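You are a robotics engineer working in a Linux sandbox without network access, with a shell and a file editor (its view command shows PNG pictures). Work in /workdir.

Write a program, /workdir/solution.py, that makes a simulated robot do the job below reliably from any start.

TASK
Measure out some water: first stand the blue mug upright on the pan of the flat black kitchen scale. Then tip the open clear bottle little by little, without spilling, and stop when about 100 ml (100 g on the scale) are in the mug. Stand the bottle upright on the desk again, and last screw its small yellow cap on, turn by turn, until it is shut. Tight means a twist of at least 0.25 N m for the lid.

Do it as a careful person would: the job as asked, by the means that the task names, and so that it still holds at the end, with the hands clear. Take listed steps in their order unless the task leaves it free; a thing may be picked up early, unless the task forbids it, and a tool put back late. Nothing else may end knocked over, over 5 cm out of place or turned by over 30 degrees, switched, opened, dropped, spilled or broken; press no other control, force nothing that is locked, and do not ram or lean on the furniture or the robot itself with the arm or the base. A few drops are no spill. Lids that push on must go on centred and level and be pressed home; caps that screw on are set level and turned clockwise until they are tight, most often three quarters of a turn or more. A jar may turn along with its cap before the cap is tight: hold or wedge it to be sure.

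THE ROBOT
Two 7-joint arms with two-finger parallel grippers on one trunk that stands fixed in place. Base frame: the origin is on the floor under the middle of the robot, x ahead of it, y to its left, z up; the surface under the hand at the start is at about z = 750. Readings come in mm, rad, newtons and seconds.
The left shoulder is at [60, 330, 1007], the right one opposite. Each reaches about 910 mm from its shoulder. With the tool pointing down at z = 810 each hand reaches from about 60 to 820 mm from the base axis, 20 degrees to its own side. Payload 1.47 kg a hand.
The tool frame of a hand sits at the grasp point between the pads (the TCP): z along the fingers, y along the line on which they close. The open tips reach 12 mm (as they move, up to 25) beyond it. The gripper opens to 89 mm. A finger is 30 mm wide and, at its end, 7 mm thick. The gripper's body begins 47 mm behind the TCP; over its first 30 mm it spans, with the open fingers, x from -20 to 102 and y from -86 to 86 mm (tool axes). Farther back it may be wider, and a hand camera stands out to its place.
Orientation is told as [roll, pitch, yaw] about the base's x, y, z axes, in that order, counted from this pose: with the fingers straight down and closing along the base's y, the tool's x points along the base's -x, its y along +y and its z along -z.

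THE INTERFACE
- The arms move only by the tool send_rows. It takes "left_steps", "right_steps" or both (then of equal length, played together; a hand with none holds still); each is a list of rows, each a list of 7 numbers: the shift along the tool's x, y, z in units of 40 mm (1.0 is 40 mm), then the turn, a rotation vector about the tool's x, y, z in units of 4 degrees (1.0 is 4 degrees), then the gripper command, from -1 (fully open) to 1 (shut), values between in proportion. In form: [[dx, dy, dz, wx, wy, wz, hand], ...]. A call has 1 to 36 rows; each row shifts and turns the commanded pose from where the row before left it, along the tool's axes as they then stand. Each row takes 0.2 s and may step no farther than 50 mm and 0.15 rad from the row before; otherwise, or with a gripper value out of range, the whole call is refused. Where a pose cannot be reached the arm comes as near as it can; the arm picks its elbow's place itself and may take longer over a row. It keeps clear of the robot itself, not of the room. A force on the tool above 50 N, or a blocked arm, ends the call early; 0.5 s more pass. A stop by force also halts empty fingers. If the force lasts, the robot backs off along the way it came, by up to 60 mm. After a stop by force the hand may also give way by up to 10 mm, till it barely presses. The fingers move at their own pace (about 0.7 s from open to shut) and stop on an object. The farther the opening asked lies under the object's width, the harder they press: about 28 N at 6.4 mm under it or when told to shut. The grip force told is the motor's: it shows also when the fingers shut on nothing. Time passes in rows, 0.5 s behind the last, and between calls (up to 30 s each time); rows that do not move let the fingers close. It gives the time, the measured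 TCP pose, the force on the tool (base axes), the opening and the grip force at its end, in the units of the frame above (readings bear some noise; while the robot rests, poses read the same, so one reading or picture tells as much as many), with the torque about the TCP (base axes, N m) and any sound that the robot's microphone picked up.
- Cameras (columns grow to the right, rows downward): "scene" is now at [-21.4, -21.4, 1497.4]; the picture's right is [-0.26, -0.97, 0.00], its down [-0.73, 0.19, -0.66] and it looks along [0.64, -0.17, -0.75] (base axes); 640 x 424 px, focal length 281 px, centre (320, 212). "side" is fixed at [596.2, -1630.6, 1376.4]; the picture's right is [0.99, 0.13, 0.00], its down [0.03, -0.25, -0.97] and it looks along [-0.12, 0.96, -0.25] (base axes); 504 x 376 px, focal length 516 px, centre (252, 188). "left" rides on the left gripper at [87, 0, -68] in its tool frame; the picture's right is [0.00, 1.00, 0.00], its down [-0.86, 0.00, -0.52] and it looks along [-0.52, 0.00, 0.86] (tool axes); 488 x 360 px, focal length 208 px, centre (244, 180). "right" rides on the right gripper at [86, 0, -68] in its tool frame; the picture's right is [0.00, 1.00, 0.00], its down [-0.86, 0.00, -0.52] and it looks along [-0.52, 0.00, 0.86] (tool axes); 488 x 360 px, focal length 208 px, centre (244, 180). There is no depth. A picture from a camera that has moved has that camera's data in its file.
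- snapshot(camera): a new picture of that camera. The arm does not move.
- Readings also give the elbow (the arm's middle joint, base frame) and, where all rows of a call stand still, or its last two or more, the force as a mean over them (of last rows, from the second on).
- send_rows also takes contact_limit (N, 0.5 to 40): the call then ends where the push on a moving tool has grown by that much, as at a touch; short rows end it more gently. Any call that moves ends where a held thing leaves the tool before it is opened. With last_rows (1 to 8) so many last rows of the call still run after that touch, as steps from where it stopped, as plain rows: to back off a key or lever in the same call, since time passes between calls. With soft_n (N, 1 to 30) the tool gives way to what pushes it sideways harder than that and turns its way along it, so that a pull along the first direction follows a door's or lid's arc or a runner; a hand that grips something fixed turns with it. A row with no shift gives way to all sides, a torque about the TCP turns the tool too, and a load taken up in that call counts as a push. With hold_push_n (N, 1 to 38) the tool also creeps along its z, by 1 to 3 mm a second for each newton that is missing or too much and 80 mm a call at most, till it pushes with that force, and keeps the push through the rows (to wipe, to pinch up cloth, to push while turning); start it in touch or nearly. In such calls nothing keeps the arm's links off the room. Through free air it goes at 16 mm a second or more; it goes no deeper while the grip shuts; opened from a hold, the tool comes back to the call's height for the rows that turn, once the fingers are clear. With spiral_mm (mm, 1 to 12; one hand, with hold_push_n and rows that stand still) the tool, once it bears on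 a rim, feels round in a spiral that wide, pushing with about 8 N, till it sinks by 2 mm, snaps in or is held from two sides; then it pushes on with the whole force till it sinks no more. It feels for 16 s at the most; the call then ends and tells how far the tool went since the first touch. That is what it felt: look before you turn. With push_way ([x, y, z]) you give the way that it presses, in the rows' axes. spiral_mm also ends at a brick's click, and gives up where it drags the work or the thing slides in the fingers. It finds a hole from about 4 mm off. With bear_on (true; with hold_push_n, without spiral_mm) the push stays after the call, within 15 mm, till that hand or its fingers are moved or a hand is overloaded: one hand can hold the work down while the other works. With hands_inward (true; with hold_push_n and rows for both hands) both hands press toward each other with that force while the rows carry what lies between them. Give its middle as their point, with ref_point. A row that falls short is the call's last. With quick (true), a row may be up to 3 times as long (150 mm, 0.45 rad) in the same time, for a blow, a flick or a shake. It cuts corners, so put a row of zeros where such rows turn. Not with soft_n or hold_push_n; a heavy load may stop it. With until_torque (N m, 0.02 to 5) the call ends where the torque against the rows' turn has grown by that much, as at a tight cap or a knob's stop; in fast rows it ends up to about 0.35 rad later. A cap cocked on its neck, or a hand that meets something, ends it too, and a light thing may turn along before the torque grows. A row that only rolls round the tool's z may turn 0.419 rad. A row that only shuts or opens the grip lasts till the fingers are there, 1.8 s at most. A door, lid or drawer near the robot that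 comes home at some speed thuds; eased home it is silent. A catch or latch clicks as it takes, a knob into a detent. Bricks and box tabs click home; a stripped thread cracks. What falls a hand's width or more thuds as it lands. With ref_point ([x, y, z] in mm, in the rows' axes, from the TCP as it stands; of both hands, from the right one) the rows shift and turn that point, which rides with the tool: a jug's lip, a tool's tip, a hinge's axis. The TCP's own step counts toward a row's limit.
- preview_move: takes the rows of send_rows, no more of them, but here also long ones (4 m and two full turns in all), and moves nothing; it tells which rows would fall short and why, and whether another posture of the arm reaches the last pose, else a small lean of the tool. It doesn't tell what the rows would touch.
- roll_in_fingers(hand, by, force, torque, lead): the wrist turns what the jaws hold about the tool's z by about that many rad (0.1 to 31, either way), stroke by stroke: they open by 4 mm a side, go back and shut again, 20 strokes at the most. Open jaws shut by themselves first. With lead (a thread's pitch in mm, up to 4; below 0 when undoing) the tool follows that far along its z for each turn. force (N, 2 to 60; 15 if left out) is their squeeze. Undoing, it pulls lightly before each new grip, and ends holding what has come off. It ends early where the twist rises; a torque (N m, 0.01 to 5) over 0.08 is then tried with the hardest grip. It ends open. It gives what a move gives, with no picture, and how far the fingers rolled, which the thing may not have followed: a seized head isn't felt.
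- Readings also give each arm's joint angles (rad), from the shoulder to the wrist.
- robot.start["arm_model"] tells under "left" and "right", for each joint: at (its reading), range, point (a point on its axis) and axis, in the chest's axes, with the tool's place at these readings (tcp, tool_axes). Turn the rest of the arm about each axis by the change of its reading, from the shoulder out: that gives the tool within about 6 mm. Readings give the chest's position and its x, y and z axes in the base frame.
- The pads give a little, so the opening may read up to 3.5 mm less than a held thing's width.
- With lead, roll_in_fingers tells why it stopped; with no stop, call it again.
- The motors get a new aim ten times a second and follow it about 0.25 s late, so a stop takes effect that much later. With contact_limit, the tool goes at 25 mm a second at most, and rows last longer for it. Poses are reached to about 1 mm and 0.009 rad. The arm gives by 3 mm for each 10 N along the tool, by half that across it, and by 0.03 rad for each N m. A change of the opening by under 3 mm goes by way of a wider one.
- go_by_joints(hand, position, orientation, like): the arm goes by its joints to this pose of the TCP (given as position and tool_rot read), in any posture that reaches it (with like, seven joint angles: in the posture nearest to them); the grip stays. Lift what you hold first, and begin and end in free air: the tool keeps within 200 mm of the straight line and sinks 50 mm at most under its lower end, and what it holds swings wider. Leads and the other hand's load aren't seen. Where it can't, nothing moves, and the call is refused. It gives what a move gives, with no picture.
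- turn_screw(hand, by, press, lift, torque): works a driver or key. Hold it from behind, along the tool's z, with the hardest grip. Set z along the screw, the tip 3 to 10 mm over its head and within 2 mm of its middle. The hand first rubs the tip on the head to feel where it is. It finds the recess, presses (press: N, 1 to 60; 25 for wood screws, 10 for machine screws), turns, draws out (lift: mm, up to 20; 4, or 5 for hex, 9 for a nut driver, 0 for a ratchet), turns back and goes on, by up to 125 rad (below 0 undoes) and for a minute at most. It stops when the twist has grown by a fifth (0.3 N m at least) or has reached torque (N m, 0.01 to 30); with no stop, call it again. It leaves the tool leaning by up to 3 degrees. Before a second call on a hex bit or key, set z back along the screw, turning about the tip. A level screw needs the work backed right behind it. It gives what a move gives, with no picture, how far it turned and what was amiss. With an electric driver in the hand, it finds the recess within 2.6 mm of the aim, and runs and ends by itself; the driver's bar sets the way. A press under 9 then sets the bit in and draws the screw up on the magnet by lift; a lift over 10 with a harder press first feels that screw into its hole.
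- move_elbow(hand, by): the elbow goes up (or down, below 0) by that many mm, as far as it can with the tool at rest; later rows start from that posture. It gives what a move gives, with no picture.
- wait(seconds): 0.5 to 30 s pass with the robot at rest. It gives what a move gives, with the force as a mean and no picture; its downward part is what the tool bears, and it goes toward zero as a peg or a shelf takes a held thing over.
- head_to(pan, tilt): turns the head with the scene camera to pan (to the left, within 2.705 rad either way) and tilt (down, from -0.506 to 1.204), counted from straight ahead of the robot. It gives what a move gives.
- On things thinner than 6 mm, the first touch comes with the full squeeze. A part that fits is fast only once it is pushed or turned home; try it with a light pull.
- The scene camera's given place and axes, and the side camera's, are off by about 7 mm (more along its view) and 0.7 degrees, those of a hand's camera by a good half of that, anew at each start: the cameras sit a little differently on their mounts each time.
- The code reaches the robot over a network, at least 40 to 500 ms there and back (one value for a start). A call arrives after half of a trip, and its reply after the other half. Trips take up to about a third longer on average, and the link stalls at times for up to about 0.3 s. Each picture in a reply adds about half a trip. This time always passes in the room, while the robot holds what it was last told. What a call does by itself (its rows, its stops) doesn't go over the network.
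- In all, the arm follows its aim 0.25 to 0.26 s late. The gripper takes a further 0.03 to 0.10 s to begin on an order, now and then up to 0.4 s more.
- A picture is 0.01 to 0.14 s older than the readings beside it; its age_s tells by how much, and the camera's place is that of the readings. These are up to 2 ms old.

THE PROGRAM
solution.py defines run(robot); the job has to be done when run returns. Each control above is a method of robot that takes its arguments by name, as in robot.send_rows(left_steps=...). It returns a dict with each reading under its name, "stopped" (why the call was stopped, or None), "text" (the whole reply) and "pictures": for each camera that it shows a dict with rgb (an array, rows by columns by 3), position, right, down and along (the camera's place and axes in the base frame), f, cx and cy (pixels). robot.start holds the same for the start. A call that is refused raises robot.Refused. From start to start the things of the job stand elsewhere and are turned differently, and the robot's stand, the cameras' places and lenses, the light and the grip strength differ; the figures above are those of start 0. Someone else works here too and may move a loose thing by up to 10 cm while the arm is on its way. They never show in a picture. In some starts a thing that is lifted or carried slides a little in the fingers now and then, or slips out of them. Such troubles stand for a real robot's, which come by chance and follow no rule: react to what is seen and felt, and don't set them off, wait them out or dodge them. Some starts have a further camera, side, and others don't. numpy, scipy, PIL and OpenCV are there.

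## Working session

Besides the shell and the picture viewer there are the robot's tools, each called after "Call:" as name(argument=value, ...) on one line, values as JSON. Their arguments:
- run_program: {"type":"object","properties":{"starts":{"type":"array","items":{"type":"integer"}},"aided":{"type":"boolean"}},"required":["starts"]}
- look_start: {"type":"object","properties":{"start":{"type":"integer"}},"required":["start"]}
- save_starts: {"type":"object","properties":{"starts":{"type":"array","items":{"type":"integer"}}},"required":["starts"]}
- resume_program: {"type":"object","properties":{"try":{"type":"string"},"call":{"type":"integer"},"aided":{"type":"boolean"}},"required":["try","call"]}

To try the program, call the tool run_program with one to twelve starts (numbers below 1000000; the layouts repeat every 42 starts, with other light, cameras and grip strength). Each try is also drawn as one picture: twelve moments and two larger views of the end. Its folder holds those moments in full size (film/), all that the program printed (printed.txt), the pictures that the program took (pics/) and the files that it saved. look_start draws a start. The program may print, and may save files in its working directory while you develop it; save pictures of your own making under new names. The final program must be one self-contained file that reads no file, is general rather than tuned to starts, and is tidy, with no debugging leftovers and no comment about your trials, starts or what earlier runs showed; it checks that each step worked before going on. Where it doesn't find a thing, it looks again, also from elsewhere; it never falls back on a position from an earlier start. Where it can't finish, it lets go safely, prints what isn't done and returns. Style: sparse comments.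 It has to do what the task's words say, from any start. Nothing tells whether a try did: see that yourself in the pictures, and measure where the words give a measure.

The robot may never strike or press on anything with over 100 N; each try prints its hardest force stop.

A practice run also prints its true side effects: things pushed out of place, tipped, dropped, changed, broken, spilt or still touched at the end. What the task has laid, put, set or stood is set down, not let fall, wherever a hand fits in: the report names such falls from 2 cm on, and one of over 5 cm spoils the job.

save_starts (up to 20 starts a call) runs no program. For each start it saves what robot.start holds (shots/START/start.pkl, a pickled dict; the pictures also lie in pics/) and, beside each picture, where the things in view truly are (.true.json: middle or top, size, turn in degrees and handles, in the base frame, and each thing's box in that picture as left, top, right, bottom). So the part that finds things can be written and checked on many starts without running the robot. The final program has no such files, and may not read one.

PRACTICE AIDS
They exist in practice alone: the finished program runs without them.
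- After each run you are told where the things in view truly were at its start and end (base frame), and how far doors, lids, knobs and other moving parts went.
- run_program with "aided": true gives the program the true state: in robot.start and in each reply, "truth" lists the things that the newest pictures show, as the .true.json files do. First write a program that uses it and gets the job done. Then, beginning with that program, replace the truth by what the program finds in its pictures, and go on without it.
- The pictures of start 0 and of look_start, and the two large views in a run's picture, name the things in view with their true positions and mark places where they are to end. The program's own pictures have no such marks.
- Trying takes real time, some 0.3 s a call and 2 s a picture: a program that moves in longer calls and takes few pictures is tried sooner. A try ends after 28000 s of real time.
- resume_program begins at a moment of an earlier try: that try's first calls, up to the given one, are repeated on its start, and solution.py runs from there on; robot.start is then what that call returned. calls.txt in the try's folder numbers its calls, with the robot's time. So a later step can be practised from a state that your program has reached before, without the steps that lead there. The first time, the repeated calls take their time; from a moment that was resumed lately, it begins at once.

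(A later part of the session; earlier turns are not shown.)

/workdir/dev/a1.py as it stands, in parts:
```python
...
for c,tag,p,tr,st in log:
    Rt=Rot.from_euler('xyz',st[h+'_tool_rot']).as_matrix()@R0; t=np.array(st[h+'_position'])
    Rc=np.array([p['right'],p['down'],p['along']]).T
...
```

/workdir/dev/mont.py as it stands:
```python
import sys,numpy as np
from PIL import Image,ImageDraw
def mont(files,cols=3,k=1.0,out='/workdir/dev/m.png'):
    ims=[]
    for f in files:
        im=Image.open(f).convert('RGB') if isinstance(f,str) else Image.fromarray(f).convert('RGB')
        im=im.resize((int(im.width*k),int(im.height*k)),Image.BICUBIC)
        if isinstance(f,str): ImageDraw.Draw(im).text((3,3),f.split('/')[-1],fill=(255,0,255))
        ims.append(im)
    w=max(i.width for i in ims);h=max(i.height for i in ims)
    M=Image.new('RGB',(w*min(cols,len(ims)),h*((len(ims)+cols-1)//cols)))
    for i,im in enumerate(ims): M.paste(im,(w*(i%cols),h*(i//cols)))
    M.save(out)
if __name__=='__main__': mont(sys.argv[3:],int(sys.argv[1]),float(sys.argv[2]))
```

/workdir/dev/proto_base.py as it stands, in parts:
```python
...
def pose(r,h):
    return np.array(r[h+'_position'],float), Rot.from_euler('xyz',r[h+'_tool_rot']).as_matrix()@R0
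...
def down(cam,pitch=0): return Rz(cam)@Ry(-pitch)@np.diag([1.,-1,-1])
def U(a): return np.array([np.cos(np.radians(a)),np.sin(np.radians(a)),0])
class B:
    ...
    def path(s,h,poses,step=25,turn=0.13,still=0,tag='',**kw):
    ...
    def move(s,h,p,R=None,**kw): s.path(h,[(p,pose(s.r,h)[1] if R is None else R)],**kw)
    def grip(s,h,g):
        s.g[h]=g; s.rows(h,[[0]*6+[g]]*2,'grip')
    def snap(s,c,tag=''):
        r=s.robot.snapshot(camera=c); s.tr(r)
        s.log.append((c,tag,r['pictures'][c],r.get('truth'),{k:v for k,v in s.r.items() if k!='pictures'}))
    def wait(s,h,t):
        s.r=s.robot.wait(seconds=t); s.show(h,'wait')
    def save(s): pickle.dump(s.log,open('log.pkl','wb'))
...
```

View /workdir/dev/m.png

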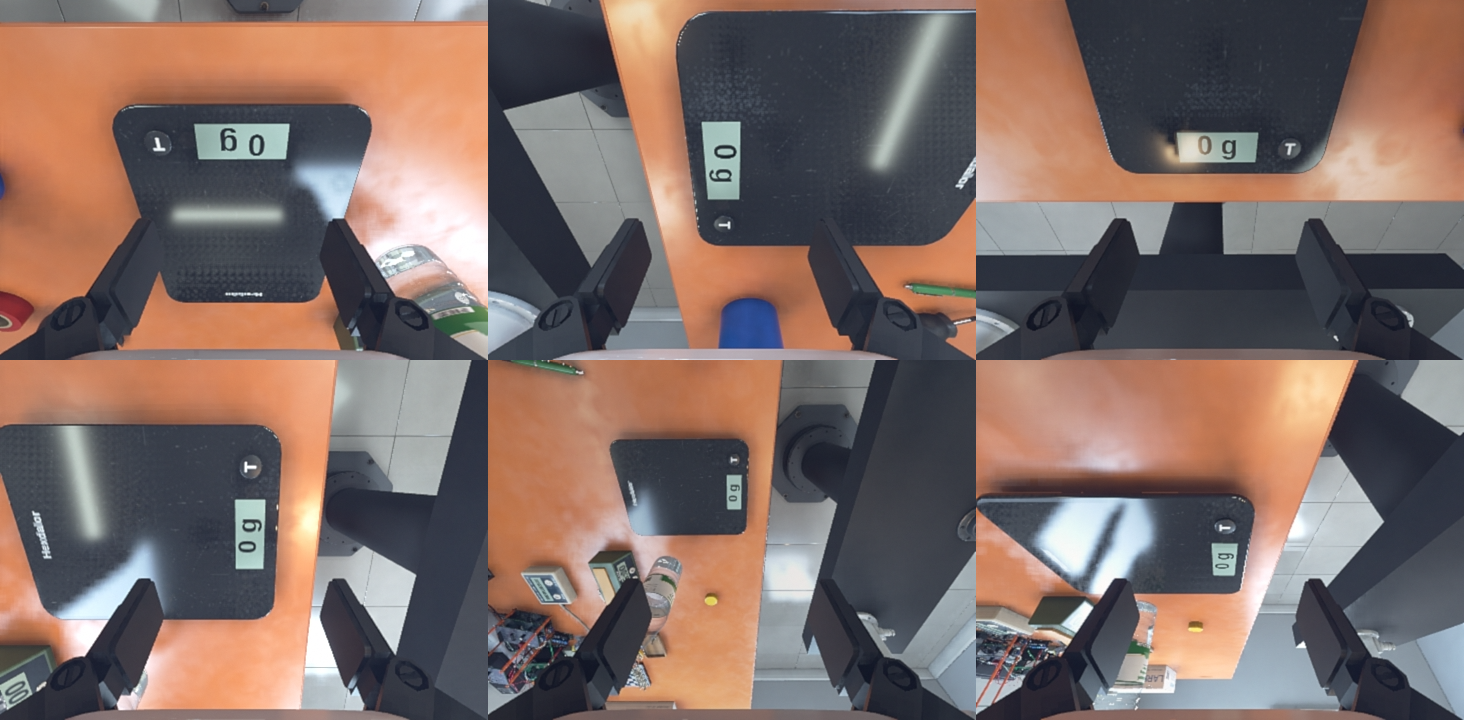

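Call:
run_program(starts=[0], aided=true)

```text
start 0: the program ran to its end; ended at 60 s after 38 calls; force stops 0; side effects: bottle is still touched; picture: runs/007_start0/film.png
truly, at the start (base frame, mm): mug middle [411.0, -317.0, 797.0], turned -129.0 degrees; kitchen scale pan top [498.0, -70.0, 768.0], turned -90.0 degrees; water bottle middle [540.0, 103.0, 856.0], turned -88.0 degrees; orange desk middle [717.0, 380.0, 375.0], turned -90.0 degrees; kitchen scale tare button middle [394.0, -125.0, 769.0], slid to -0.0 (shut 0.0, open 2.0); kitchen scale middle [480.0, -70.0, 759.0], turned -90.0 degrees; lid middle [450.0, 200.0, 756.0], turned -90.0 degrees
truly, at the end (base frame, mm): mug middle [498.0, -68.0, 815.0], turned -60.0 degrees; kitchen scale pan top [498.0, -70.0, 768.0], turned -90.0 degrees; water bottle middle [544.0, 103.0, 888.0], turned -88.0 degrees; orange desk middle [717.0, 380.0, 375.0], turned -90.0 degrees; clock plus one minute key middle [615.0, 124.0, 767.0], slid to -0.0 (shut 0.0, open 2.0); clock start and pause key middle [615.0, 148.0, 767.0], slid to -0.0 (shut 0.0, open 2.0); clock lever middle [658.0, 130.0, 800.0], turned to 3.5 degrees (shut -4.0, open 4.0); chess clock middle [645.0, 130.0, 773.0], turned -90.0 degrees; lid middle [450.0, 200.0, 756.0], turned -90.0 degrees; kitchen scale middle [480.0, -70.0, 759.0], turned -90.0 degrees; white jack plug middle [715.0, 186.0, 754.0], turned 9.0 degrees; tester clear key middle [797.0, 124.0, 777.0], slid to -0.0 (shut 0.0, open 2.0); tester ping key middle [797.0, 166.0, 777.0], slid to -0.0 (shut 0.0, open 2.0); white serial lead middle [737.0, 272.0, 755.0]; spare white queen middle [622.0, 355.0, 765.0], turned -90.0 degrees;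 spare black queen middle [647.0, 347.0, 765.0], turned -90.0 degrees
truly, parts that move: kitchen scale tare button slides from 0 (shut) to 2 (open) mm: -0 at the start, -0 to -0 on the way, -0 at the end; clock lever turns from -4 (shut) to 4 (open) degrees: 3.5 at the start, 3.5 to 3.5 on the way, 3.5 at the end; top desk pedestal drawer slides from 0 (shut) to 455 (open) mm: 0 at the start, 0 to 0 on the way, 0 at the end; clock reset key slides from 0 (shut) to 2 (open) mm: -0 at the start, -0 to -0 on the way, -0 at the end; clock start and pause key slides from 0 (shut) to 2 (open) mm: -0 at the start, -0 to -0 on the way, -0 at the end; clock plus one minute key slides from 0 (shut) to 2 (open) mm: -0 at the start, -0 to -0 on the way, -0 at the end; tester clear key slides from 0 (shut) to 2 (open) mm: -0 at the start, -0 to -0 on the way, -0 at the end; tester ping key slides from 0 (shut) to 2 (open) mm: -0 at the start, -0 to -0 on the way, -0 at the end
, -0.04, -0.02] o 88.9 0.1 q [ 0.67  0.29 -0.14  2.05  0.06  0.8  -1.6 ] e [ 170. -257. 1272.]  []
 r 28.5 [497.1, -69.9, 900.7] [0.002, -0.002, -1.051] F [-0.3, -0.7, 1.0] [0.04, 0.02, 0.01] o 88.9 0.0 q [ 0.67  0.2  -0.14  2.    0.03  0.95 -1.58] e [ 153. -269. 1285.]  []
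{'name': 'mug', 'centre': [498.0, -68.0, 815.0], 'size': [116.0, 78.0, 95.0], 'yaw': -60.0, 'tilt': 0, 'foot_top_z': [768.0, 863.0], 'handles': [[526.0, -114.0, 823.0]]}
 r 31.3 [400.1, -149.6, 998.4] [0.002, -0.007, -2.097] F [0.9, 0.1, -0.3] [-0.01, 0.0, 0.01] o 88.9 0.0 q [ 0.62 -0.3  -0.12  2.26 -0.04  1.19 -0.52] e [  31. -355. 1303.]  []
 r 34.6 [400.8, -149.6, 1000.8] [-0.004, -0.003, 2.624] F [-0.4, -0.4, -0.2] [0.0, 0.0, 0.01] o 88.9 0.1 q [ 0.44 -0.3   0.04  2.26  0.02  1.19  0.99] e [  25. -344. 1302.]  []
 r 38.1 [399.3, -99.3, 1019.0] [-0.96, 1.567, 1.656] F [0.6, -0.2, -0.2] [0.04, 0.02, 0.01] o 88.9 0.0 q [ 0.08  0.04  1.18  2.46 -1.42  1.73  2.49] e [  88. -280. 1300.]  []
 r 40.9 [381.6, 102.3, 1019.5] [1.829, 1.567, -1.316] F [0.5, 0.3, 0.0] [-0.01, -0.01, -0.01] o 88.9 0.2 q [ 0.35  0.4   1.13  2.25 -1.9   1.75  2.37] e [ 170. -241. 1269.]  []
 r 43.5 [381.0, 101.9, 841.1] [2.512, 1.567, -0.632] F [0.3, 0.1, 0.1] [0.0, 0.01, -0.04] o 88.9 0.1 q [ 0.63  0.9   0.81  2.16 -2.12  2.    2.63] e [ 242. -153. 1161.]  []
 r 45.6 [459.2, 104.1, 841.1] [0.058, 1.567, -3.081] F [-1.1, -0.3, -0.4] [-0.01, 0.01, -0.02] o 88.9 0.0 q [ 0.55  0.87  0.72  2.09 -2.25  1.83  2.58] e [ 255. -170. 1161.]  []
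 r 50.3 [538.8, 102.8, 838.2] [2.524, 1.565, -0.614] F [0.3, -0.5, 0.3] [-0.02, -0.02, 0.0] o 88.9 0.1 q [ 0.48  0.92  0.64  1.95 -2.38  1.68  2.53] e [ 276. -183. 1152.]  []
grip r 52.7 [538.6, 103.1, 838.5] [2.528, 1.564, -0.611] F [-0.39, -0.41, 1.55] [-0.02, 0.03, 0.02] o 61.0 27.3 q [ 0.48  0.92  0.64  1.95 -2.38  1.68  2.53] e [ 275. -183. 1152.]  []
{'name': 'water bottle', 'centre': [541.0, 103.0, 856.0], 'size': [64.0, 64.0, 213.0], 'yaw': -88.0, 'tilt': 0, 'foot_top_z': [750.0, 963.0]}
 r 54.8 [541.6, 102.8, 870.3] [-0.611, 1.564, 2.532] F [-0.3, -0.5, -3.2] [0.0, 0.0, -0.04] o 61.0 27.1 q [ 0.44  0.83  0.68  1.98 -2.34  1.64  2.5 ] e [ 267. -194. 1173.]  []
wait r 59.5 [541.6, 102.9, 870.1] [-0.682, 1.566, 2.462] F [0.0, 0.1, -2.8] [0.03, -0.01, 0.01] o 61.0 27.4 q [ 0.44  0.83  0.68  1.98 -2.34  1.64  2.5 ] e [ 266. -199. 1176.]  []
{'name': 'water bottle', 'centre': [544.0, 103.0, 888.0], 'size': [64.0, 64.0, 213.0], 'yaw': -88.0, 'tilt': 1, 'foot_top_z': [781.0, 995.0]}
```

```bash
cd /workdir; grep -n . runs/007_start0/calls.txt | sed -n 14,20p; sed -n 4,10p runs/007_start0/printed.txt; cat > dev/p1.py <<'E'
def side(az,dip=20): return down(az+180,dip-90)
def job(b):
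    T=b.T; L,R='left','right'
    b.snap('side'); b.snap(L)
    m=np.array([498,-68,863.]); bo=np.array([540,103,750.])
    b.move(R,[400,-150,1000],down(160))
    b.move(R,[400,-80,1000],side(-20))
    b.move(R,[380,103,1000],side(0))
    b.move(R,[400,103,880],side(0)); b.snap(R,'bottle'); b.snap('side')
    b.move(R,[470,103,860],side(0)); b.snap(R,'bottle'); b.snap(L,'bottle')
    b.move(R,[*bo[:2],858],side(0),contact_limit=4); b.snap(R,'bottle')
    b.grip(R,1); b.snap(R,'bheld'); b.snap(L,'bheld'); print(T['water bottle'])
    p,Rg=pose(b.r,R); mouth=Rg.T@(bo+[0,0,213]-p)
    b.move(R,[*bo[:2],890],side(0),step=8); b.wait(R,3); b.snap('side'); print(T['water bottle'])
    az=-10; d=U(az-90)
    def pour(t):
        Rt=Rot.from_rotvec(U(az)*np.radians(t)).as_matrix()@side(az)
        h=max(863+28,750+45+213*np.cos(np.radians(t))+32*np.sin(np.radians(t)))
        back=np.interp(t,[0,60],[130,12])
        return np.r_[m[:2],h]-d*back-Rt@mouth,Rt
    b.path(R,[pour(t) for t in range(0,61,5)],step=12,turn=0.06); b.snap('side'); b.snap(L,'pour');print(T['water bottle'])
    b.path(L,[([400,-50,1080],down(-90)),([400,-50,980],down(-90))]); b.snap(L,'pour'); b.snap('side');print(T['water bottle'])
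    for t in (64,67,70,72,74):
        b.path(R,[pour(t)],turn=0.02); b.wait(R,1); b.snap(L,'pour'); print(t,T['water bottle'],T['mug'])
E
cat dev/proto_base.py dev/p1.py > solution.py
```

```text
14:14 25.1 s snapshot
15:15 26.5 s send_rows
16:16 28.5 s send_rows
17:17 28.7 s snapshot
18:18 31.3 s send_rows
19:19 34.6 s send_rows
20:20 38.1 s send_rows
 r 11.5 [409.6, -317.6, 826.4] [-0.003, -0.002, -2.248] F [0.3, 0.9, -0.6] [0.02, -0.01, -0.03] o 88.9 0.2 q [ 0.37 -0.15 -0.35  2.65 -0.09  0.64 -0.79] e [  72. -344. 1303.]  []
grip r 12.8 [409.7, -317.6, 826.6] [-0.002, -0.002, -2.248] F [0.12, -0.33, 0.14] [0.02, 0.04, 0.02] o 76.9 27.9 q [ 0.37 -0.15 -0.35  2.66 -0.09  0.64 -0.79] e [  72. -344. 1303.]  []
 r 15.4 [410.6, -317.2, 866.8] [0.003, -0.002, -2.253] F [0.02, -0.37, -2.84] [0.0, 0.01, 0.03] o 76.9 28.5 q [ 0.36 -0.26 -0.32  2.61 -0.12  0.78 -0.76] e [  41. -353. 1304.]  []
 r 20.8 [499.2, -68.8, 868.0] [0.003, 0.002, -1.044] F [-0.17, -0.15, -2.74] [-0.03, -0.03, -0.02] o 76.9 28.0 q [ 0.68  0.25 -0.15  2.03  0.05  0.86 -1.6 ] e [ 160. -259. 1276.]  []
 r 24.9 [498.7, -69.0, 844.6] [0.002, 0.002, -1.044] F [-0.8, -0.2, -2.6] [-0.06, -0.01, -0.01] o 76.9 28.0 q [ 0.67  0.29 -0.14  2.05  0.06  0.8  -1.6 ] e [ 170. -257. 1272.] stopped in row 15 (right hand): the force on the tool changed by as much as was asked; the commanded pose now lies on the row's line, as far along as the tool got ["stopped in row 15 (right hand): the force on the tool changed by as much as was asked; the commanded pose now lies on the row's line, as far along as the tool got"]
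grip r 26.5 [498.6, -69.2, 844.7] [0.003, 0.002, -1.044] F [0.11, -0.21, -0.24] [0.01, -0.04, -0.02] o 88.9 0.1 q [ 0.67  0.29 -0.14  2.05  0.06  0.8  -1.6 ] e [ 170. -257. 1272.]  []
 r 28.5 [497.1, -69.9, 900.7] [0.002, -0.002, -1.051] F [-0.3, -0.7, 1.0] [0.04, 0.02, 0.01] o 88.9 0.0 q [ 0.67  0.2  -0.14  2.    0.03  0.95 -1.58] e [ 153. -269. 1285.]  []
```

Call:
resume_program(try="007_start0", call=16, aided=true)

```text
start 0: the program ran to its end; ended at 82 s after 40 calls; force stops 0; side effects: bottle tipped; bottle is still touched; picture: runs/008_start0/film.png
truly, at the start (base frame, mm): mug middle [411.0, -317.0, 797.0], turned -129.0 degrees; kitchen scale pan top [498.0, -70.0, 768.0], turned -90.0 degrees; water bottle middle [540.0, 103.0, 856.0], turned -88.0 degrees; orange desk middle [717.0, 380.0, 375.0], turned -90.0 degrees; kitchen scale tare button middle [394.0, -125.0, 769.0], slid to -0.0 (shut 0.0, open 2.0); kitchen scale middle [480.0, -70.0, 759.0], turned -90.0 degrees; lid middle [450.0, 200.0, 756.0], turned -90.0 degrees
truly, at the end (base frame, mm): mug middle [498.0, -68.0, 815.0], turned -59.0 degrees; kitchen scale pan top [498.0, -70.0, 768.0], turned -90.0 degrees; water bottle middle [518.0, 46.0, 864.0], turned -91.0 degrees; orange desk middle [717.0, 380.0, 375.0], turned -90.0 degrees; clock reset key middle [615.0, 100.0, 767.0], slid to -0.0 (shut 0.0, open 2.0); kitchen scale middle [480.0, -70.0, 759.0], turned -90.0 degrees; clock plus one minute key middle [615.0, 124.0, 767.0], slid to -0.0 (shut 0.0, open 2.0); clock start and pause key middle [615.0, 148.0, 767.0], slid to -0.0 (shut 0.0, open 2.0); clock lever middle [658.0, 130.0, 800.0], turned to 3.5 degrees (shut -4.0,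 open 4.0); chess clock middle [645.0, 130.0, 773.0], turned -90.0 degrees; lid middle [450.0, 200.0, 756.0], turned -90.0 degrees; kitchen scale tare button middle [394.0, -125.0, 769.0], slid to -0.0 (shut 0.0, open 2.0); white jack plug middle [715.0, 186.0, 754.0], turned 9.0 degrees; tester clear key middle [797.0, 124.0, 777.0], slid to -0.0 (shut 0.0, open 2.0); tester ping key middle [797.0, 166.0, 777.0], slid to -0.0 (shut 0.0, open 2.0); serial link tester middle [812.0, 151.0, 763.0], turned -90.0 degrees
truly, parts that move: kitchen scale tare button slides from 0 (shut) to 2 (open) mm: -0 at the start, -0 to -0 on the way, -0 at the end; clock lever turns from -4 (shut) to 4 (open) degrees: 3.5 at the start, 3.5 to 3.5 on the way, 3.5 at the end; top desk pedestal drawer slides from 0 (shut) to 455 (open) mm: 0 at the start, 0 to 0 on the way, 0 at the end; clock plus one minute key slides from 0 (shut) to 2 (open) mm: -0 at the start, -0 to -0 on the way, -0 at the end; clock start and pause key slides from 0 (shut) to 2 (open) mm: -0 at the start, -0 to -0 on the way, -0 at the end; tester clear key slides from 0 (shut) to 2 (open) mm: -0 at the start, -0 to -0 on the way, -0 at the end; tester ping key slides from 0 (shut) to 2 (open) mm: -0 at the start, -0 to -0 on the way, -0 at the end; clock reset key slides from 0 (shut) to 2 (open) mm: -0 at the start, -0 to -0 on the way, -0 at the end
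.4, 39.6, 866.9] [1.428, -0.379, -1.368] F [-0.01, 0.13, -2.86] [-0.09, 0.03, 0.01] o 60.8 27.4 q [ 0.36  0.51  0.59  2.3  -2.37  1.33  0.71] e [ 216. -236. 1239.]  []
67 {'name': 'water bottle', 'centre': [518.0, 41.0, 866.0], 'size': [64.0, 64.0, 213.0], 'yaw': -94.0, 'tilt': 67, 'foot_top_z': [794.0, 939.0]} {'name': 'mug', 'centre': [498.0, -68.0, 815.0], 'size': [116.0, 78.0, 95.0], 'yaw': -60.0, 'tilt': 0, 'foot_top_z': [768.0, 863.0], 'handles': [[526.0, -114.0, 823.0]]}
 r 73.1 [516.9, 40.5, 863.0] [1.444, -0.325, -1.375] F [0.6, 1.1, -1.9] [-0.13, 0.03, 0.02] o 60.8 27.7 q [ 0.36  0.53  0.58  2.3  -2.39  1.36  0.77] e [ 223. -235. 1239.]  []
wait r 74.8 [516.8, 40.4, 863.0] [1.444, -0.325, -1.375] F [-0.04, 0.25, -2.57] [-0.14, 0.03, 0.01] o 60.8 27.7 q [ 0.36  0.53  0.58  2.3  -2.39  1.36  0.77] e [ 223. -235. 1239.]  []
70 {'name': 'water bottle', 'centre': [519.0, 41.0, 863.0], 'size': [64.0, 64.0, 213.0], 'yaw': -94.0, 'tilt': 70, 'foot_top_z': [795.0, 930.0]} {'name': 'mug', 'centre': [498.0, -68.0, 815.0], 'size': [116.0, 78.0, 95.0], 'yaw': -60.0, 'tilt': 0, 'foot_top_z': [768.0, 863.0], 'handles': [[526.0, -114.0, 823.0]]}
 r 76.2 [516.2, 44.0, 862.2] [1.459, -0.302, -1.377] F [1.1, 1.0, 3.3] [-0.46, 0.08, 0.1] o 60.3 27.4 q [ 0.37  0.55  0.58  2.3  -2.4   1.38  0.8 ] e [ 227. -231. 1237.]  []
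wait r 77.9 [516.1, 44.1, 862.1] [1.459, -0.302, -1.377] F [1.45, 2.11, 2.61] [-0.4, 0.07, 0.06] o 60.3 27.3 q [ 0.37  0.55  0.58  2.3  -2.4   1.38  0.8 ] e [ 228. -233. 1234.]  []
72 {'name': 'water bottle', 'centre': [518.0, 45.0, 862.0], 'size': [64.0, 64.0, 213.0], 'yaw': -92.0, 'tilt': 72, 'foot_top_z': [796.0, 927.0]} {'name': 'mug', 'centre': [498.0, -68.0, 815.0], 'size': [116.0, 78.0, 95.0], 'yaw': -60.0, 'tilt': 0, 'foot_top_z': [768.0, 863.0], 'handles': [[526.0, -114.0, 823.0]]}
 r 79.5 [516.2, 44.5, 864.5] [1.473, -0.262, -1.379] F [1.3, 2.3, 4.8] [-0.62, 0.13, 0.08] o 60.3 26.8 q [ 0.37  0.55  0.59  2.3  -2.41  1.39  0.84] e [ 228. -233. 1234.]  []
wait r 81.2 [516.1, 44.6, 864.4] [1.472, -0.262, -1.379] F [1.71, 2.22, 4.78] [-0.56, 0.16, 0.01] o 60.3 27.3 q [ 0.37  0.55  0.59  2.3  -2.41  1.39  0.84] e [ 228. -233. 1234.]  []
74 {'name': 'water bottle', 'centre': [518.0, 46.0, 864.0], 'size': [64.0, 64.0, 213.0], 'yaw': -91.0, 'tilt': 74, 'foot_top_z': [803.0, 925.0]} {'name': 'mug', 'centre': [498.0, -68.0, 815.0], 'size': [116.0, 78.0, 95.0], 'yaw': -59.0, 'tilt': 0, 'foot_top_z': [768.0, 863.0], 'handles': [[526.0, -114.0, 823.0]]}
```

```bash
cd /workdir; head -22 runs/008_start0/printed.txt | cut -c1-200; cd dev; python3 -c "
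import pickle
from mont import mont
log=pickle.load(open('../runs/008_start0/log.pkl','rb'))
print([(i,l[0],l[1]) for i,l in enumerate(log)])
mont([log[i][2]['rgb'] for i in (2,4,7,8,9,11,13,16,18)],3)
"
```

```text
 r 31.3 [400.3, -148.8, 999.2] [-0.004, -0.003, -0.353] F [-0.1, -0.5, 0.3] [0.0, 0.01, -0.02] o 88.9 0.0 q [ 0.66 -0.3  -0.15  2.26 -0.05  1.19 -2.25] e [  33. -359. 1300.]  []
 r 34.0 [400.5, -80.9, 1000.0] [-0.014, -1.218, -0.333] F [-0.1, 0.0, -0.5] [-0.04, -0.02, -0.02] o 88.9 0.1 q [ 0.43 -0.29  0.67  2.54 -1.25  1.12 -0.92] e [   7. -317. 1301.]  []
 r 36.5 [379.5, 101.8, 1000.7] [0.002, -1.221, 0.002] F [0.5, -0.2, -0.7] [-0.04, 0.01, 0.01] o 88.9 0.0 q [ 0.51  0.12  0.82  2.21 -1.52  1.22 -0.92] e [ 104. -264. 1292.]  []
 r 38.3 [399.8, 103.2, 879.3] [0.005, -1.224, -0.005] F [0.5, 1.2, 0.3] [-0.04, 0.01, 0.02] o 88.9 0.0 q [ 0.6   0.46  0.71  2.19 -1.78  1.36 -0.66] e [ 179. -209. 1250.]  []
 r 40.2 [471.9, 102.8, 861.1] [0.003, -1.224, -0.005] F [-0.2, -0.1, 0.0] [0.02, 0.02, -0.05] o 88.9 0.0 q [ 0.55  0.56  0.61  2.09 -1.92  1.27 -0.69] e [ 210. -205. 1234.]  []
 r 44.4 [538.9, 103.4, 857.7] [0.003, -1.222, -0.004] F [-0.2, -0.2, 0.1] [-0.03, -0.01, -0.01] o 88.9 0.2 q [ 0.5   0.64  0.55  1.95 -2.01  1.17 -0.74] e [ 232. -205. 1213.]  []
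grip r 46.8 [538.7, 103.7, 858.1] [0.002, -1.225, 0.0] F [-0.18, -0.02, 0.29] [-0.01, -0.04, 0.01] o 60.8 27.1 q [ 0.5   0.64  0.54  1.95 -2.01  1.17 -0.74] e [ 232. -206. 1214.]  []
{'name': 'water bottle', 'centre': [541.0, 104.0, 857.0], 'size': [64.0, 64.0, 213.0], 'yaw': -88.0, 'tilt': 0, 'foot_top_z': [750.0, 963.0]}
 r 48.9 [540.0, 103.4, 889.9] [-0.007, -1.22, 0.007] F [-1.0, 0.6, -3.6] [-0.03, 0.01, 0.01] o 60.8 27.7 q [ 0.48  0.57  0.56  1.96 -1.96  1.14 -0.8 ] e [ 218. -214. 1231.]  []
wait r 52.6 [540.5, 103.6, 889.8] [-0.005, -1.222, 0.005] F [-0.01, -0.05, -2.89] [0.04, 0.04, 0.02] o 60.8 27.7 q [ 0.48  0.57  0.56  1.96 -1.96  1.14 -0.8 ] e [ 218. -214. 1231.]  []
{'name': 'water bottle', 'centre': [542.0, 103.0, 888.0], 'size': [64.0, 64.0, 213.0], 'yaw': -88.0, 'tilt': 0, 'foot_top_z': [782.0, 995.0]}
 r 59.5 [512.7, 33.0, 876.4] [1.376, -0.49, -1.345] F [0.5, -0.6, -3.1] [-0.13, -0.03, -0.01] o 60.8 27.5 q [ 0.35  0.45  0.6   2.32 -2.31  1.26  0.57] e [ 208. -246. 1246.]  []
{'name': 'water bottle', 'centre': [515.0, 34.0, 876.0], 'size': [64.0, 64.0, 213.0], 'yaw': -95.0, 'tilt': 60, 'foot_top_z': [794.0, 958.0]}
 l 64.3 [399.8, -50.2, 1053.2] [0.002, -0.003, 1.573] F [0.1, -0.6, 0.6] [0.02, 0.02, 0.01] o 89.0 0.1 q [ 0.9   0.11 -0.06  1.66  0.    1.38 -0.73] e [ 115.  266. 1292.]  []
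{'name': 'water bottle', 'centre': [515.0, 34.0, 876.0], 'size': [64.0, 64.0, 213.0], 'yaw': -95.0, 'tilt': 60, 'foot_top_z': [794.0, 958.0]}
 r 66.4 [514.2, 38.3, 872.0] [1.403, -0.422, -1.368] F [-0.5, 0.9, -2.7] [-0.13, 0.01, 0.01] o 60.8 27.5 q [ 0.36  0.48  0.6   2.3  -2.33  1.31  0.65] e [ 214. -237. 1245.]  []
wait r 68.1 [514.1, 38.3, 872.0] [1.403, -0.422, -1.368] F [0.06, -0.04, -2.71] [-0.13, -0.01, 0.01] o 60.8 27.6 q [ 0.36  0.48  0.6   2.3  -2.33  1.3   0.65] e [ 214. -237. 1245.]  []
64 {'name': 'water bottle', 'centre': [516.0, 39.0, 871.0], 'size': [64.0, 64.0, 213.0], 'yaw': -95.0, 'tilt': 64, 'foot_top_z': [795.0, 948.0]} {'name': 'mug', 'centre': [498.0, -68.0, 815.0], 'size'
 r 69.7 [515.8, 39.4, 867.1] [1.428, -0.379, -1.368] F [0.8, 0.3, -2.8] [-0.12, 0.03, 0.01] o 60.8 27.4 q [ 0.36  0.51  0.59  2.3  -2.37  1.33  0.71] e [ 216. -236. 1239.]  []
wait r 71.4 [515.4, 39.6, 866.9] [1.428, -0.379, -1.368] F [-0.01, 0.13, -2.86] [-0.09, 0.03, 0.01] o 60.8 27.4 q [ 0.36  0.51  0.59  2.3  -2.37  1.33  0.71] e [ 216. -236. 1239.]  []
67 {'name': 'water bottle', 'centre': [518.0, 41.0, 866.0], 'size': [64.0, 64.0, 213.0], 'yaw': -94.0, 'tilt': 67, 'foot_top_z': [794.0, 939.0]} {'name': 'mug', 'centre': [498.0, -68.0, 815.0], 'size'
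 r 73.1 [516.9, 40.5, 863.0] [1.444, -0.325, -1.375] F [0.6, 1.1, -1.9] [-0.13, 0.03, 0.02] o 60.8 27.7 q [ 0.36  0.53  0.58  2.3  -2.39  1.36  0.77] e [ 223. -235. 1239.]  []
[(0, 'side', ''), (1, 'left', ''), (2, 'right', 'bottle'), (3, 'side', ''), (4, 'right', 'bottle'), (5, 'left', 'bottle'), (6, 'right', 'bottle'), (7, 'right', 'bheld'), (8, 'left', 'bheld'), (9, 'side', ''), (10, 'side', ''), (11, 'left', 'pour'), (12, 'left', 'pour'), (13, 'side', ''), (14, 'left', 'pour'), (15, 'left', 'pour'), (16, 'left', 'pour'), (17, 'left', 'pour'), (18, 'left', 'pour')]
```

View /workdir/dev/m.png

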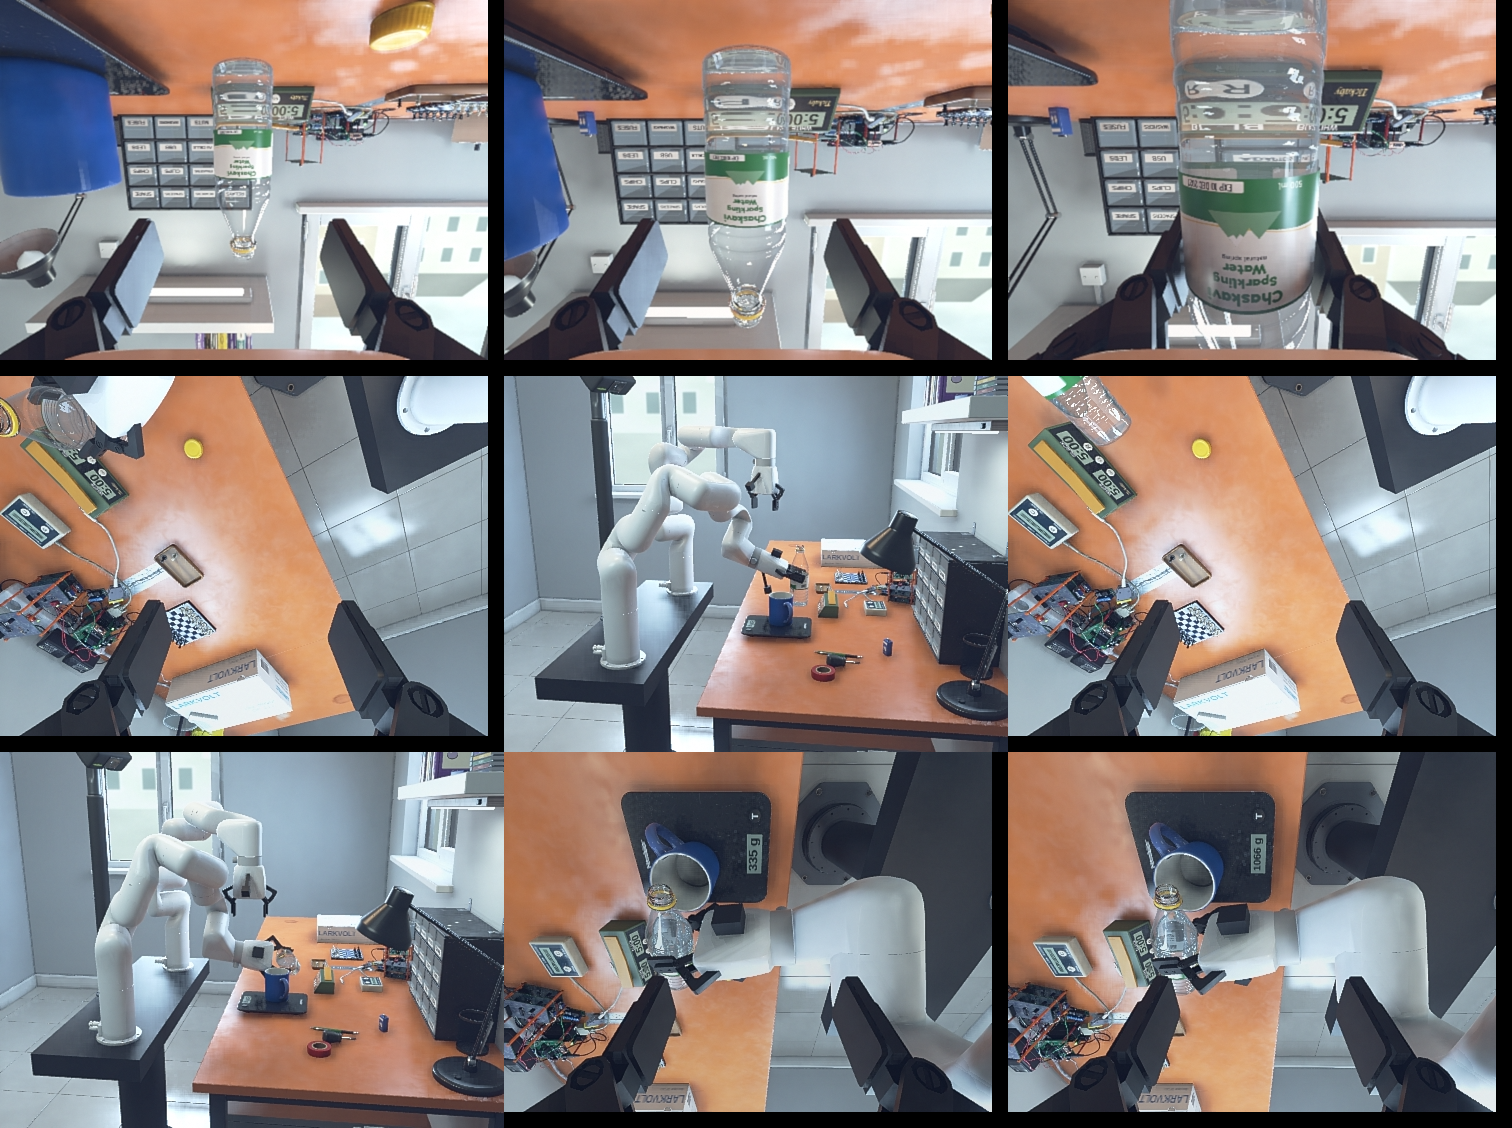

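```bash
cd /workdir/dev; cat > a2.py <<'E'
import pickle,numpy as np,cv2
from mont import mont
from PIL import Image
log=pickle.load(open('../runs/008_start0/log.pkl','rb'))
l7=pickle.load(open('../runs/007_start0/log.pkl','rb'))
def samp(p,X):
    Rc=np.array([p['right'],p['down'],p['along']]).T; q=(X-p['position'])@Rc
    return cv2.remap(p['rgb'],(q[...,0]/q[...,2]*p['f']+p['cx']-.5).astype('f'),(q[...,1]/q[...,2]*p['f']+p['cy']-.5).astype('f'),cv2.INTER_CUBIC)
k=4
gy,gz=np.meshgrid(np.arange(-50,50,1/k),np.arange(230,-10,-1/k))
X=np.stack([540+0*gy,103+gy,750+gz],-1)
ims=[samp(l[2],X) for l in [log[2],log[4]]+[l for l in l7 if l[0]=='right' and l[1]=='bottle'][:2]]
for im in ims:
    for z in range(0,230,10):
        cv2.line(im,(0,(230-z)*k),(30,(230-z)*k),(255,0,255)); cv2.putText(im,str(z),(30,(230-z)*k+4),0,0.4,(0,0,255))
    for y in range(-40,50,10): cv2.line(im,((y+50)*k,0),((y+50)*k,50),(255,0,255))
gy,gx=np.meshgrid(np.arange(-30,-110,-1/3),np.arange(412,376,-1/3))
D=np.hstack([samp(log[i][2],np.stack([gx,gy,0*gx+768.5],-1)) for i in (12,14,15,16,17,18)])
M=np.hstack(ims); D=np.pad(D,((0,0),(0,M.shape[1]-D.shape[1]),(0,0)))
Image.fromarray(np.vstack([M,D])).save('m.png')
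E
python3 a2.py
```

```text
(no output)
```

View /workdir/dev/m.png

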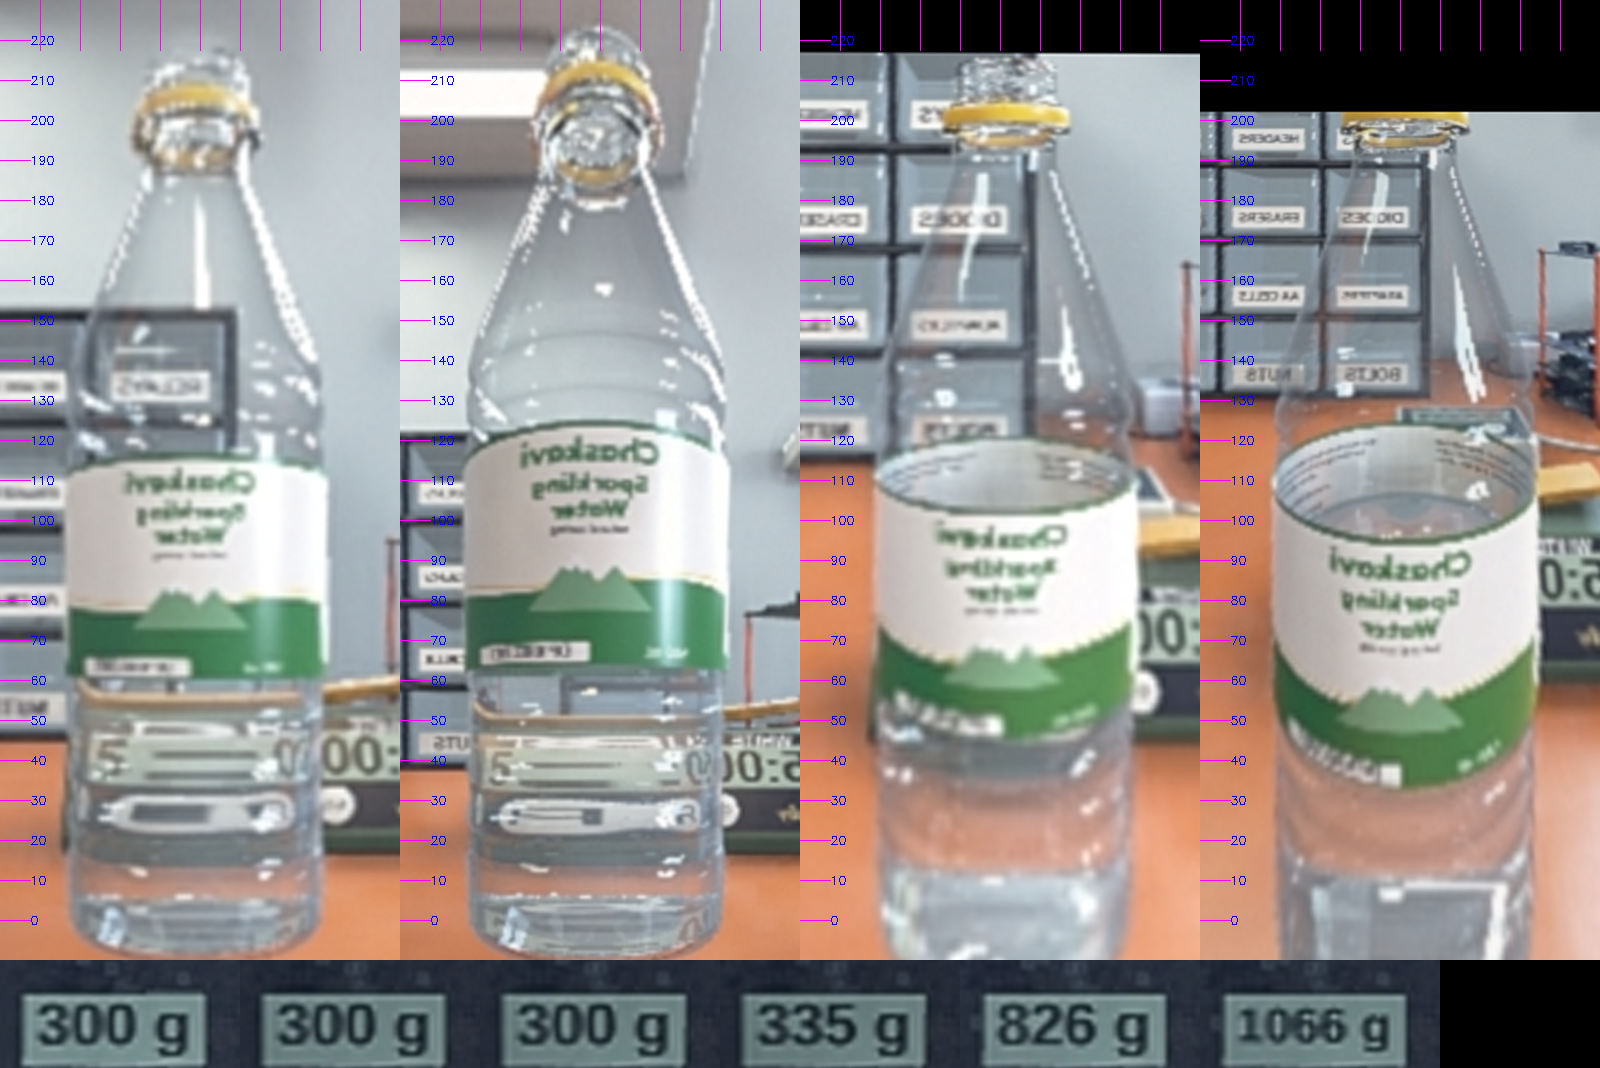

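```bash
cd /workdir; cat runs/008_start0/calls.txt | sed -n 14,40p | tr '\n' ';'; cat > dev/p1.py <<'E'
def side(az,dip=20): return down(az+180,dip-90)
PZ=np.arange(0,214.); PR=np.interp(PZ,[0,130,140,190,194,195,203,204,213],[32,32,30,13,13,16.5,16.5,14,14])
def job(b):
    T=b.T; L,R='left','right'
    m=np.array([498,-68,863.]); bo=np.array([540,103,750.])
    b.move(R,[400,-150,1000],down(160))
    b.move(R,[400,-80,1000],side(-20))
    b.move(R,[380,103,1000],side(0))
    b.move(R,[400,103,880],side(0))
    b.move(R,[470,103,860],side(0,22))
    b.move(R,[*bo[:2],850],side(0,22),contact_limit=4)
    b.grip(R,1); b.snap(R,'bheld'); print(T['water bottle'])
    p,Rg=pose(b.r,R); mouth=Rg.T@(bo+[0,0,213]-p)
    b.move(R,[*bo[:2],890],side(0,22),step=8); b.wait(R,10)
    az=-10; d=U(az-90)
    def pour(t):
        Rt=Rot.from_rotvec(U(az)*np.radians(t)).as_matrix()@side(az,22)
        c,s=np.cos(np.radians(t)),np.sin(np.radians(t))
        back=np.interp(t,[0,50],[130,14])
        x=-back-(213-PZ)*s+PR*c; z=-(213-PZ)*c-PR*s
        gap=np.maximum(abs(x)-39,0); need=np.where(gap<12,863+np.sqrt(np.maximum(144-gap**2,0)),790)
        return np.r_[m[:2],(need-z).max()]-d*back-Rt@mouth,Rt
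    b.path(R,[pour(t) for t in range(0,71,5)],step=12,turn=0.06)
    b.path(L,[([400,-50,1080],down(-90)),([400,-70,1000],down(-90))]); b.snap(L,'pour'); print(T['water bottle'])
    for t in list(range(72,80,2))+list(np.arange(80,93,0.5)):
        b.path(R,[pour(t)],turn=0.02); b.snap(L,f'{t}'); b.wait(R,1); b.snap(L,f'{t}')
        if t%2==0: b.wait(R,3); b.snap(L,f'{t}')
    b.snap(R,'bheld')
    b.path(R,[pour(t) for t in (85,80,70)],turn=0.06); b.snap(L,'70'); b.wait(R,2); b.snap(L,'70')
E
cat dev/proto_base.py dev/p1.py > solution.py
```

```text
14 25.1 s snapshot;15 26.5 s send_rows;16 28.5 s send_rows;17 28.7 s snapshot;18 29.0 s snapshot;19 31.3 s send_rows;20 34.0 s send_rows;21 36.5 s send_rows;22 38.3 s send_rows;23 38.5 s snapshot;24 38.8 s snapshot;25 40.2 s send_rows;26 40.4 s snapshot;27 40.9 s snapshot;28 44.4 s send_rows;29 44.6 s snapshot;30 46.8 s send_rows;31 47.0 s snapshot;32 47.3 s snapshot;33 48.9 s send_rows;34 52.6 s wait;35 52.8 s snapshot;36 59.5 s send_rows;37 59.7 s snapshot;38 60.0 s snapshot;39 64.3 s send_rows;40 64.5 s snapshot;
```

Call:
resume_program(try="007_start0", call=16, aided=true)

```text
start 0: the program ran to its end; ended at 218 s after 160 calls; force stops 0; side effects: bottle tipped; bottle is still touched; picture: runs/009_start0/film.png
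truly, at the start (base frame, mm): mug middle [411.0, -317.0, 797.0], turned -129.0 degrees; kitchen scale pan top [498.0, -70.0, 768.0], turned -90.0 degrees; water bottle middle [540.0, 103.0, 856.0], turned -88.0 degrees; orange desk middle [717.0, 380.0, 375.0], turned -90.0 degrees; kitchen scale tare button middle [394.0, -125.0, 769.0], slid to -0.0 (shut 0.0, open 2.0); kitchen scale middle [480.0, -70.0, 759.0], turned -90.0 degrees; lid middle [450.0, 200.0, 756.0], turned -90.0 degrees
truly, at the end (base frame, mm): mug middle [499.0, -68.0, 815.0], turned -59.0 degrees; kitchen scale pan top [498.0, -70.0, 768.0], turned -90.0 degrees; water bottle middle [518.0, 45.0, 870.0], turned -94.0 degrees; orange desk middle [717.0, 380.0, 375.0], turned -90.0 degrees; clock reset key middle [615.0, 100.0, 767.0], slid to -0.0 (shut 0.0, open 2.0); clock plus one minute key middle [615.0, 124.0, 767.0], slid to -0.0 (shut 0.0, open 2.0); kitchen scale middle [480.0, -70.0, 759.0], turned -90.0 degrees; clock start and pause key middle [615.0, 148.0, 767.0], slid to -0.0 (shut 0.0, open 2.0); clock lever middle [658.0, 130.0, 800.0], turned to 3.5 degrees (shut -4.0, open 4.0); chess clock middle [645.0, 130.0, 773.0], turned -90.0 degrees; lid middle [450.0, 200.0, 756.0], turned -90.0 degrees; kitchen scale tare button middle [394.0, -125.0, 769.0], slid to -0.0 (shut 0.0, open 2.0); white jack plug middle [715.0, 186.0, 754.0], turned 9.0 degrees; tester clear key middle [797.0, 124.0, 777.0], slid to -0.0 (shut 0.0, open 2.0); tester ping key middle [797.0, 166.0, 777.0], slid to -0.0 (shut 0.0, open 2.0); serial link tester middle [812.0, 151.0, 763.0], turned -90.0 degrees
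truly, parts that move: kitchen scale tare button slides from 0 (shut) to 2 (open) mm: -0 at the start, -0 to -0 on the way, -0 at the end; clock plus one minute key slides from 0 (shut) to 2 (open) mm: -0 at the start, -0 to -0 on the way, -0 at the end; clock lever turns from -4 (shut) to 4 (open) degrees: 3.5 at the start, 3.5 to 3.5 on the way, 3.5 at the end; clock start and pause key slides from 0 (shut) to 2 (open) mm: -0 at the start, -0 to -0 on the way, -0 at the end; tester clear key slides from 0 (shut) to 2 (open) mm: -0 at the start, -0 to -0 on the way, -0 at the end; tester ping key slides from 0 (shut) to 2 (open) mm: -0 at the start, -0 to -0 on the way, -0 at the end; clock reset key slides from 0 (shut) to 2 (open) mm: -0 at the start, -0 to -0 on the way, -0 at the end
2.5] [1.567, 0.002, -1.363] F [-0.08, 0.03, -1.66] [-0.04, 0.03, 0.01] o 60.5 27.1 q [ 0.35  0.54  0.62  2.31 -2.48  1.46  1.1 ] e [ 231. -238. 1236.]  []
 r 192.1 [517.8, 56.0, 893.4] [1.571, 0.009, -1.354] F [0.4, -0.5, -1.5] [-0.02, 0.0, -0.01] o 60.5 26.8 q [ 0.34  0.53  0.62  2.31 -2.5   1.45  1.11] e [ 226. -239. 1237.]  []
wait r 194.2 [517.8, 56.0, 893.6] [1.571, 0.009, -1.354] F [-0.04, 0.13, -1.52] [-0.05, -0.02, 0.02] o 60.5 27.2 q [ 0.34  0.53  0.62  2.31 -2.5   1.45  1.11] e [ 226. -239. 1237.]  []
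 r 195.4 [517.4, 57.7, 894.7] [1.583, 0.012, -1.363] F [0.1, -0.1, -2.1] [-0.02, -0.03, 0.04] o 60.5 26.8 q [ 0.35  0.55  0.62  2.3  -2.49  1.48  1.11] e [ 228. -239. 1234.]  []
wait r 197.4 [517.5, 57.6, 894.2] [1.583, 0.012, -1.363] F [0.07, 0.12, -1.63] [-0.02, 0.0, -0.01] o 60.5 27.3 q [ 0.35  0.55  0.62  2.3  -2.49  1.48  1.11] e [ 228. -239. 1234.]  []
 r 198.6 [518.3, 57.5, 895.0] [1.578, 0.024, -1.363] F [0.0, 0.3, -1.8] [0.0, 0.02, 0.02] o 60.5 27.5 q [ 0.35  0.54  0.62  2.3  -2.49  1.47  1.12] e [ 224. -238. 1234.]  []
wait r 200.7 [518.2, 57.5, 895.0] [1.578, 0.024, -1.363] F [-0.18, 0.16, -1.4] [-0.02, -0.01, 0.0] o 60.5 27.1 q [ 0.35  0.54  0.62  2.3  -2.49  1.47  1.12] e [ 224. -238. 1234.]  []
 r 201.9 [518.1, 56.1, 895.8] [1.583, 0.037, -1.363] F [0.6, 0.4, -1.1] [-0.01, 0.01, -0.01] o 60.5 27.2 q [ 0.34  0.54  0.62  2.31 -2.49  1.47  1.14] e [ 224. -238. 1234.]  []
wait r 203.9 [518.1, 56.3, 895.9] [1.583, 0.037, -1.363] F [-0.01, 0.11, -1.37] [-0.02, -0.01, -0.02] o 60.5 27.2 q [ 0.34  0.54  0.62  2.31 -2.49  1.47  1.14] e [ 224. -238. 1234.]  []
wait r 207.9 [518.1, 56.3, 895.9] [1.583, 0.037, -1.363] F [0.03, 0.08, -1.25] [0.01, -0.02, -0.01] o 60.5 27.0 q [ 0.34  0.54  0.62  2.31 -2.49  1.47  1.14] e [ 224. -238. 1234.]  []
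 r 209.2 [516.8, 56.2, 896.7] [1.586, 0.043, -1.354] F [-0.5, 0.1, -1.4] [-0.02, -0.01, 0.04] o 60.5 27.1 q [ 0.34  0.54  0.62  2.32 -2.5   1.47  1.15] e [ 223. -238. 1236.]  []
wait r 211.2 [516.9, 56.2, 896.8] [1.586, 0.043, -1.354] F [0.2, 0.06, -1.24] [0.02, 0.0, 0.03] o 60.5 27.4 q [ 0.34  0.54  0.62  2.32 -2.5   1.47  1.15] e [ 223. -238. 1236.]  []
 r 214.2 [517.4, 50.6, 867.7] [1.44, -0.323, -1.347] F [-0.2, 0.4, -0.6] [-0.03, 0.03, 0.0] o 60.5 26.4 q [ 0.37  0.52  0.58  2.29 -2.4   1.32  0.76] e [ 222. -236. 1240.]  []
wait r 217.2 [517.2, 50.8, 867.5] [1.438, -0.325, -1.347] F [0.06, 0.09, -1.34] [-0.04, 0.05, 0.01] o 60.5 27.1 q [ 0.37  0.52  0.58  2.29 -2.4   1.32  0.76] e [ 222. -236. 1240.]  []
```

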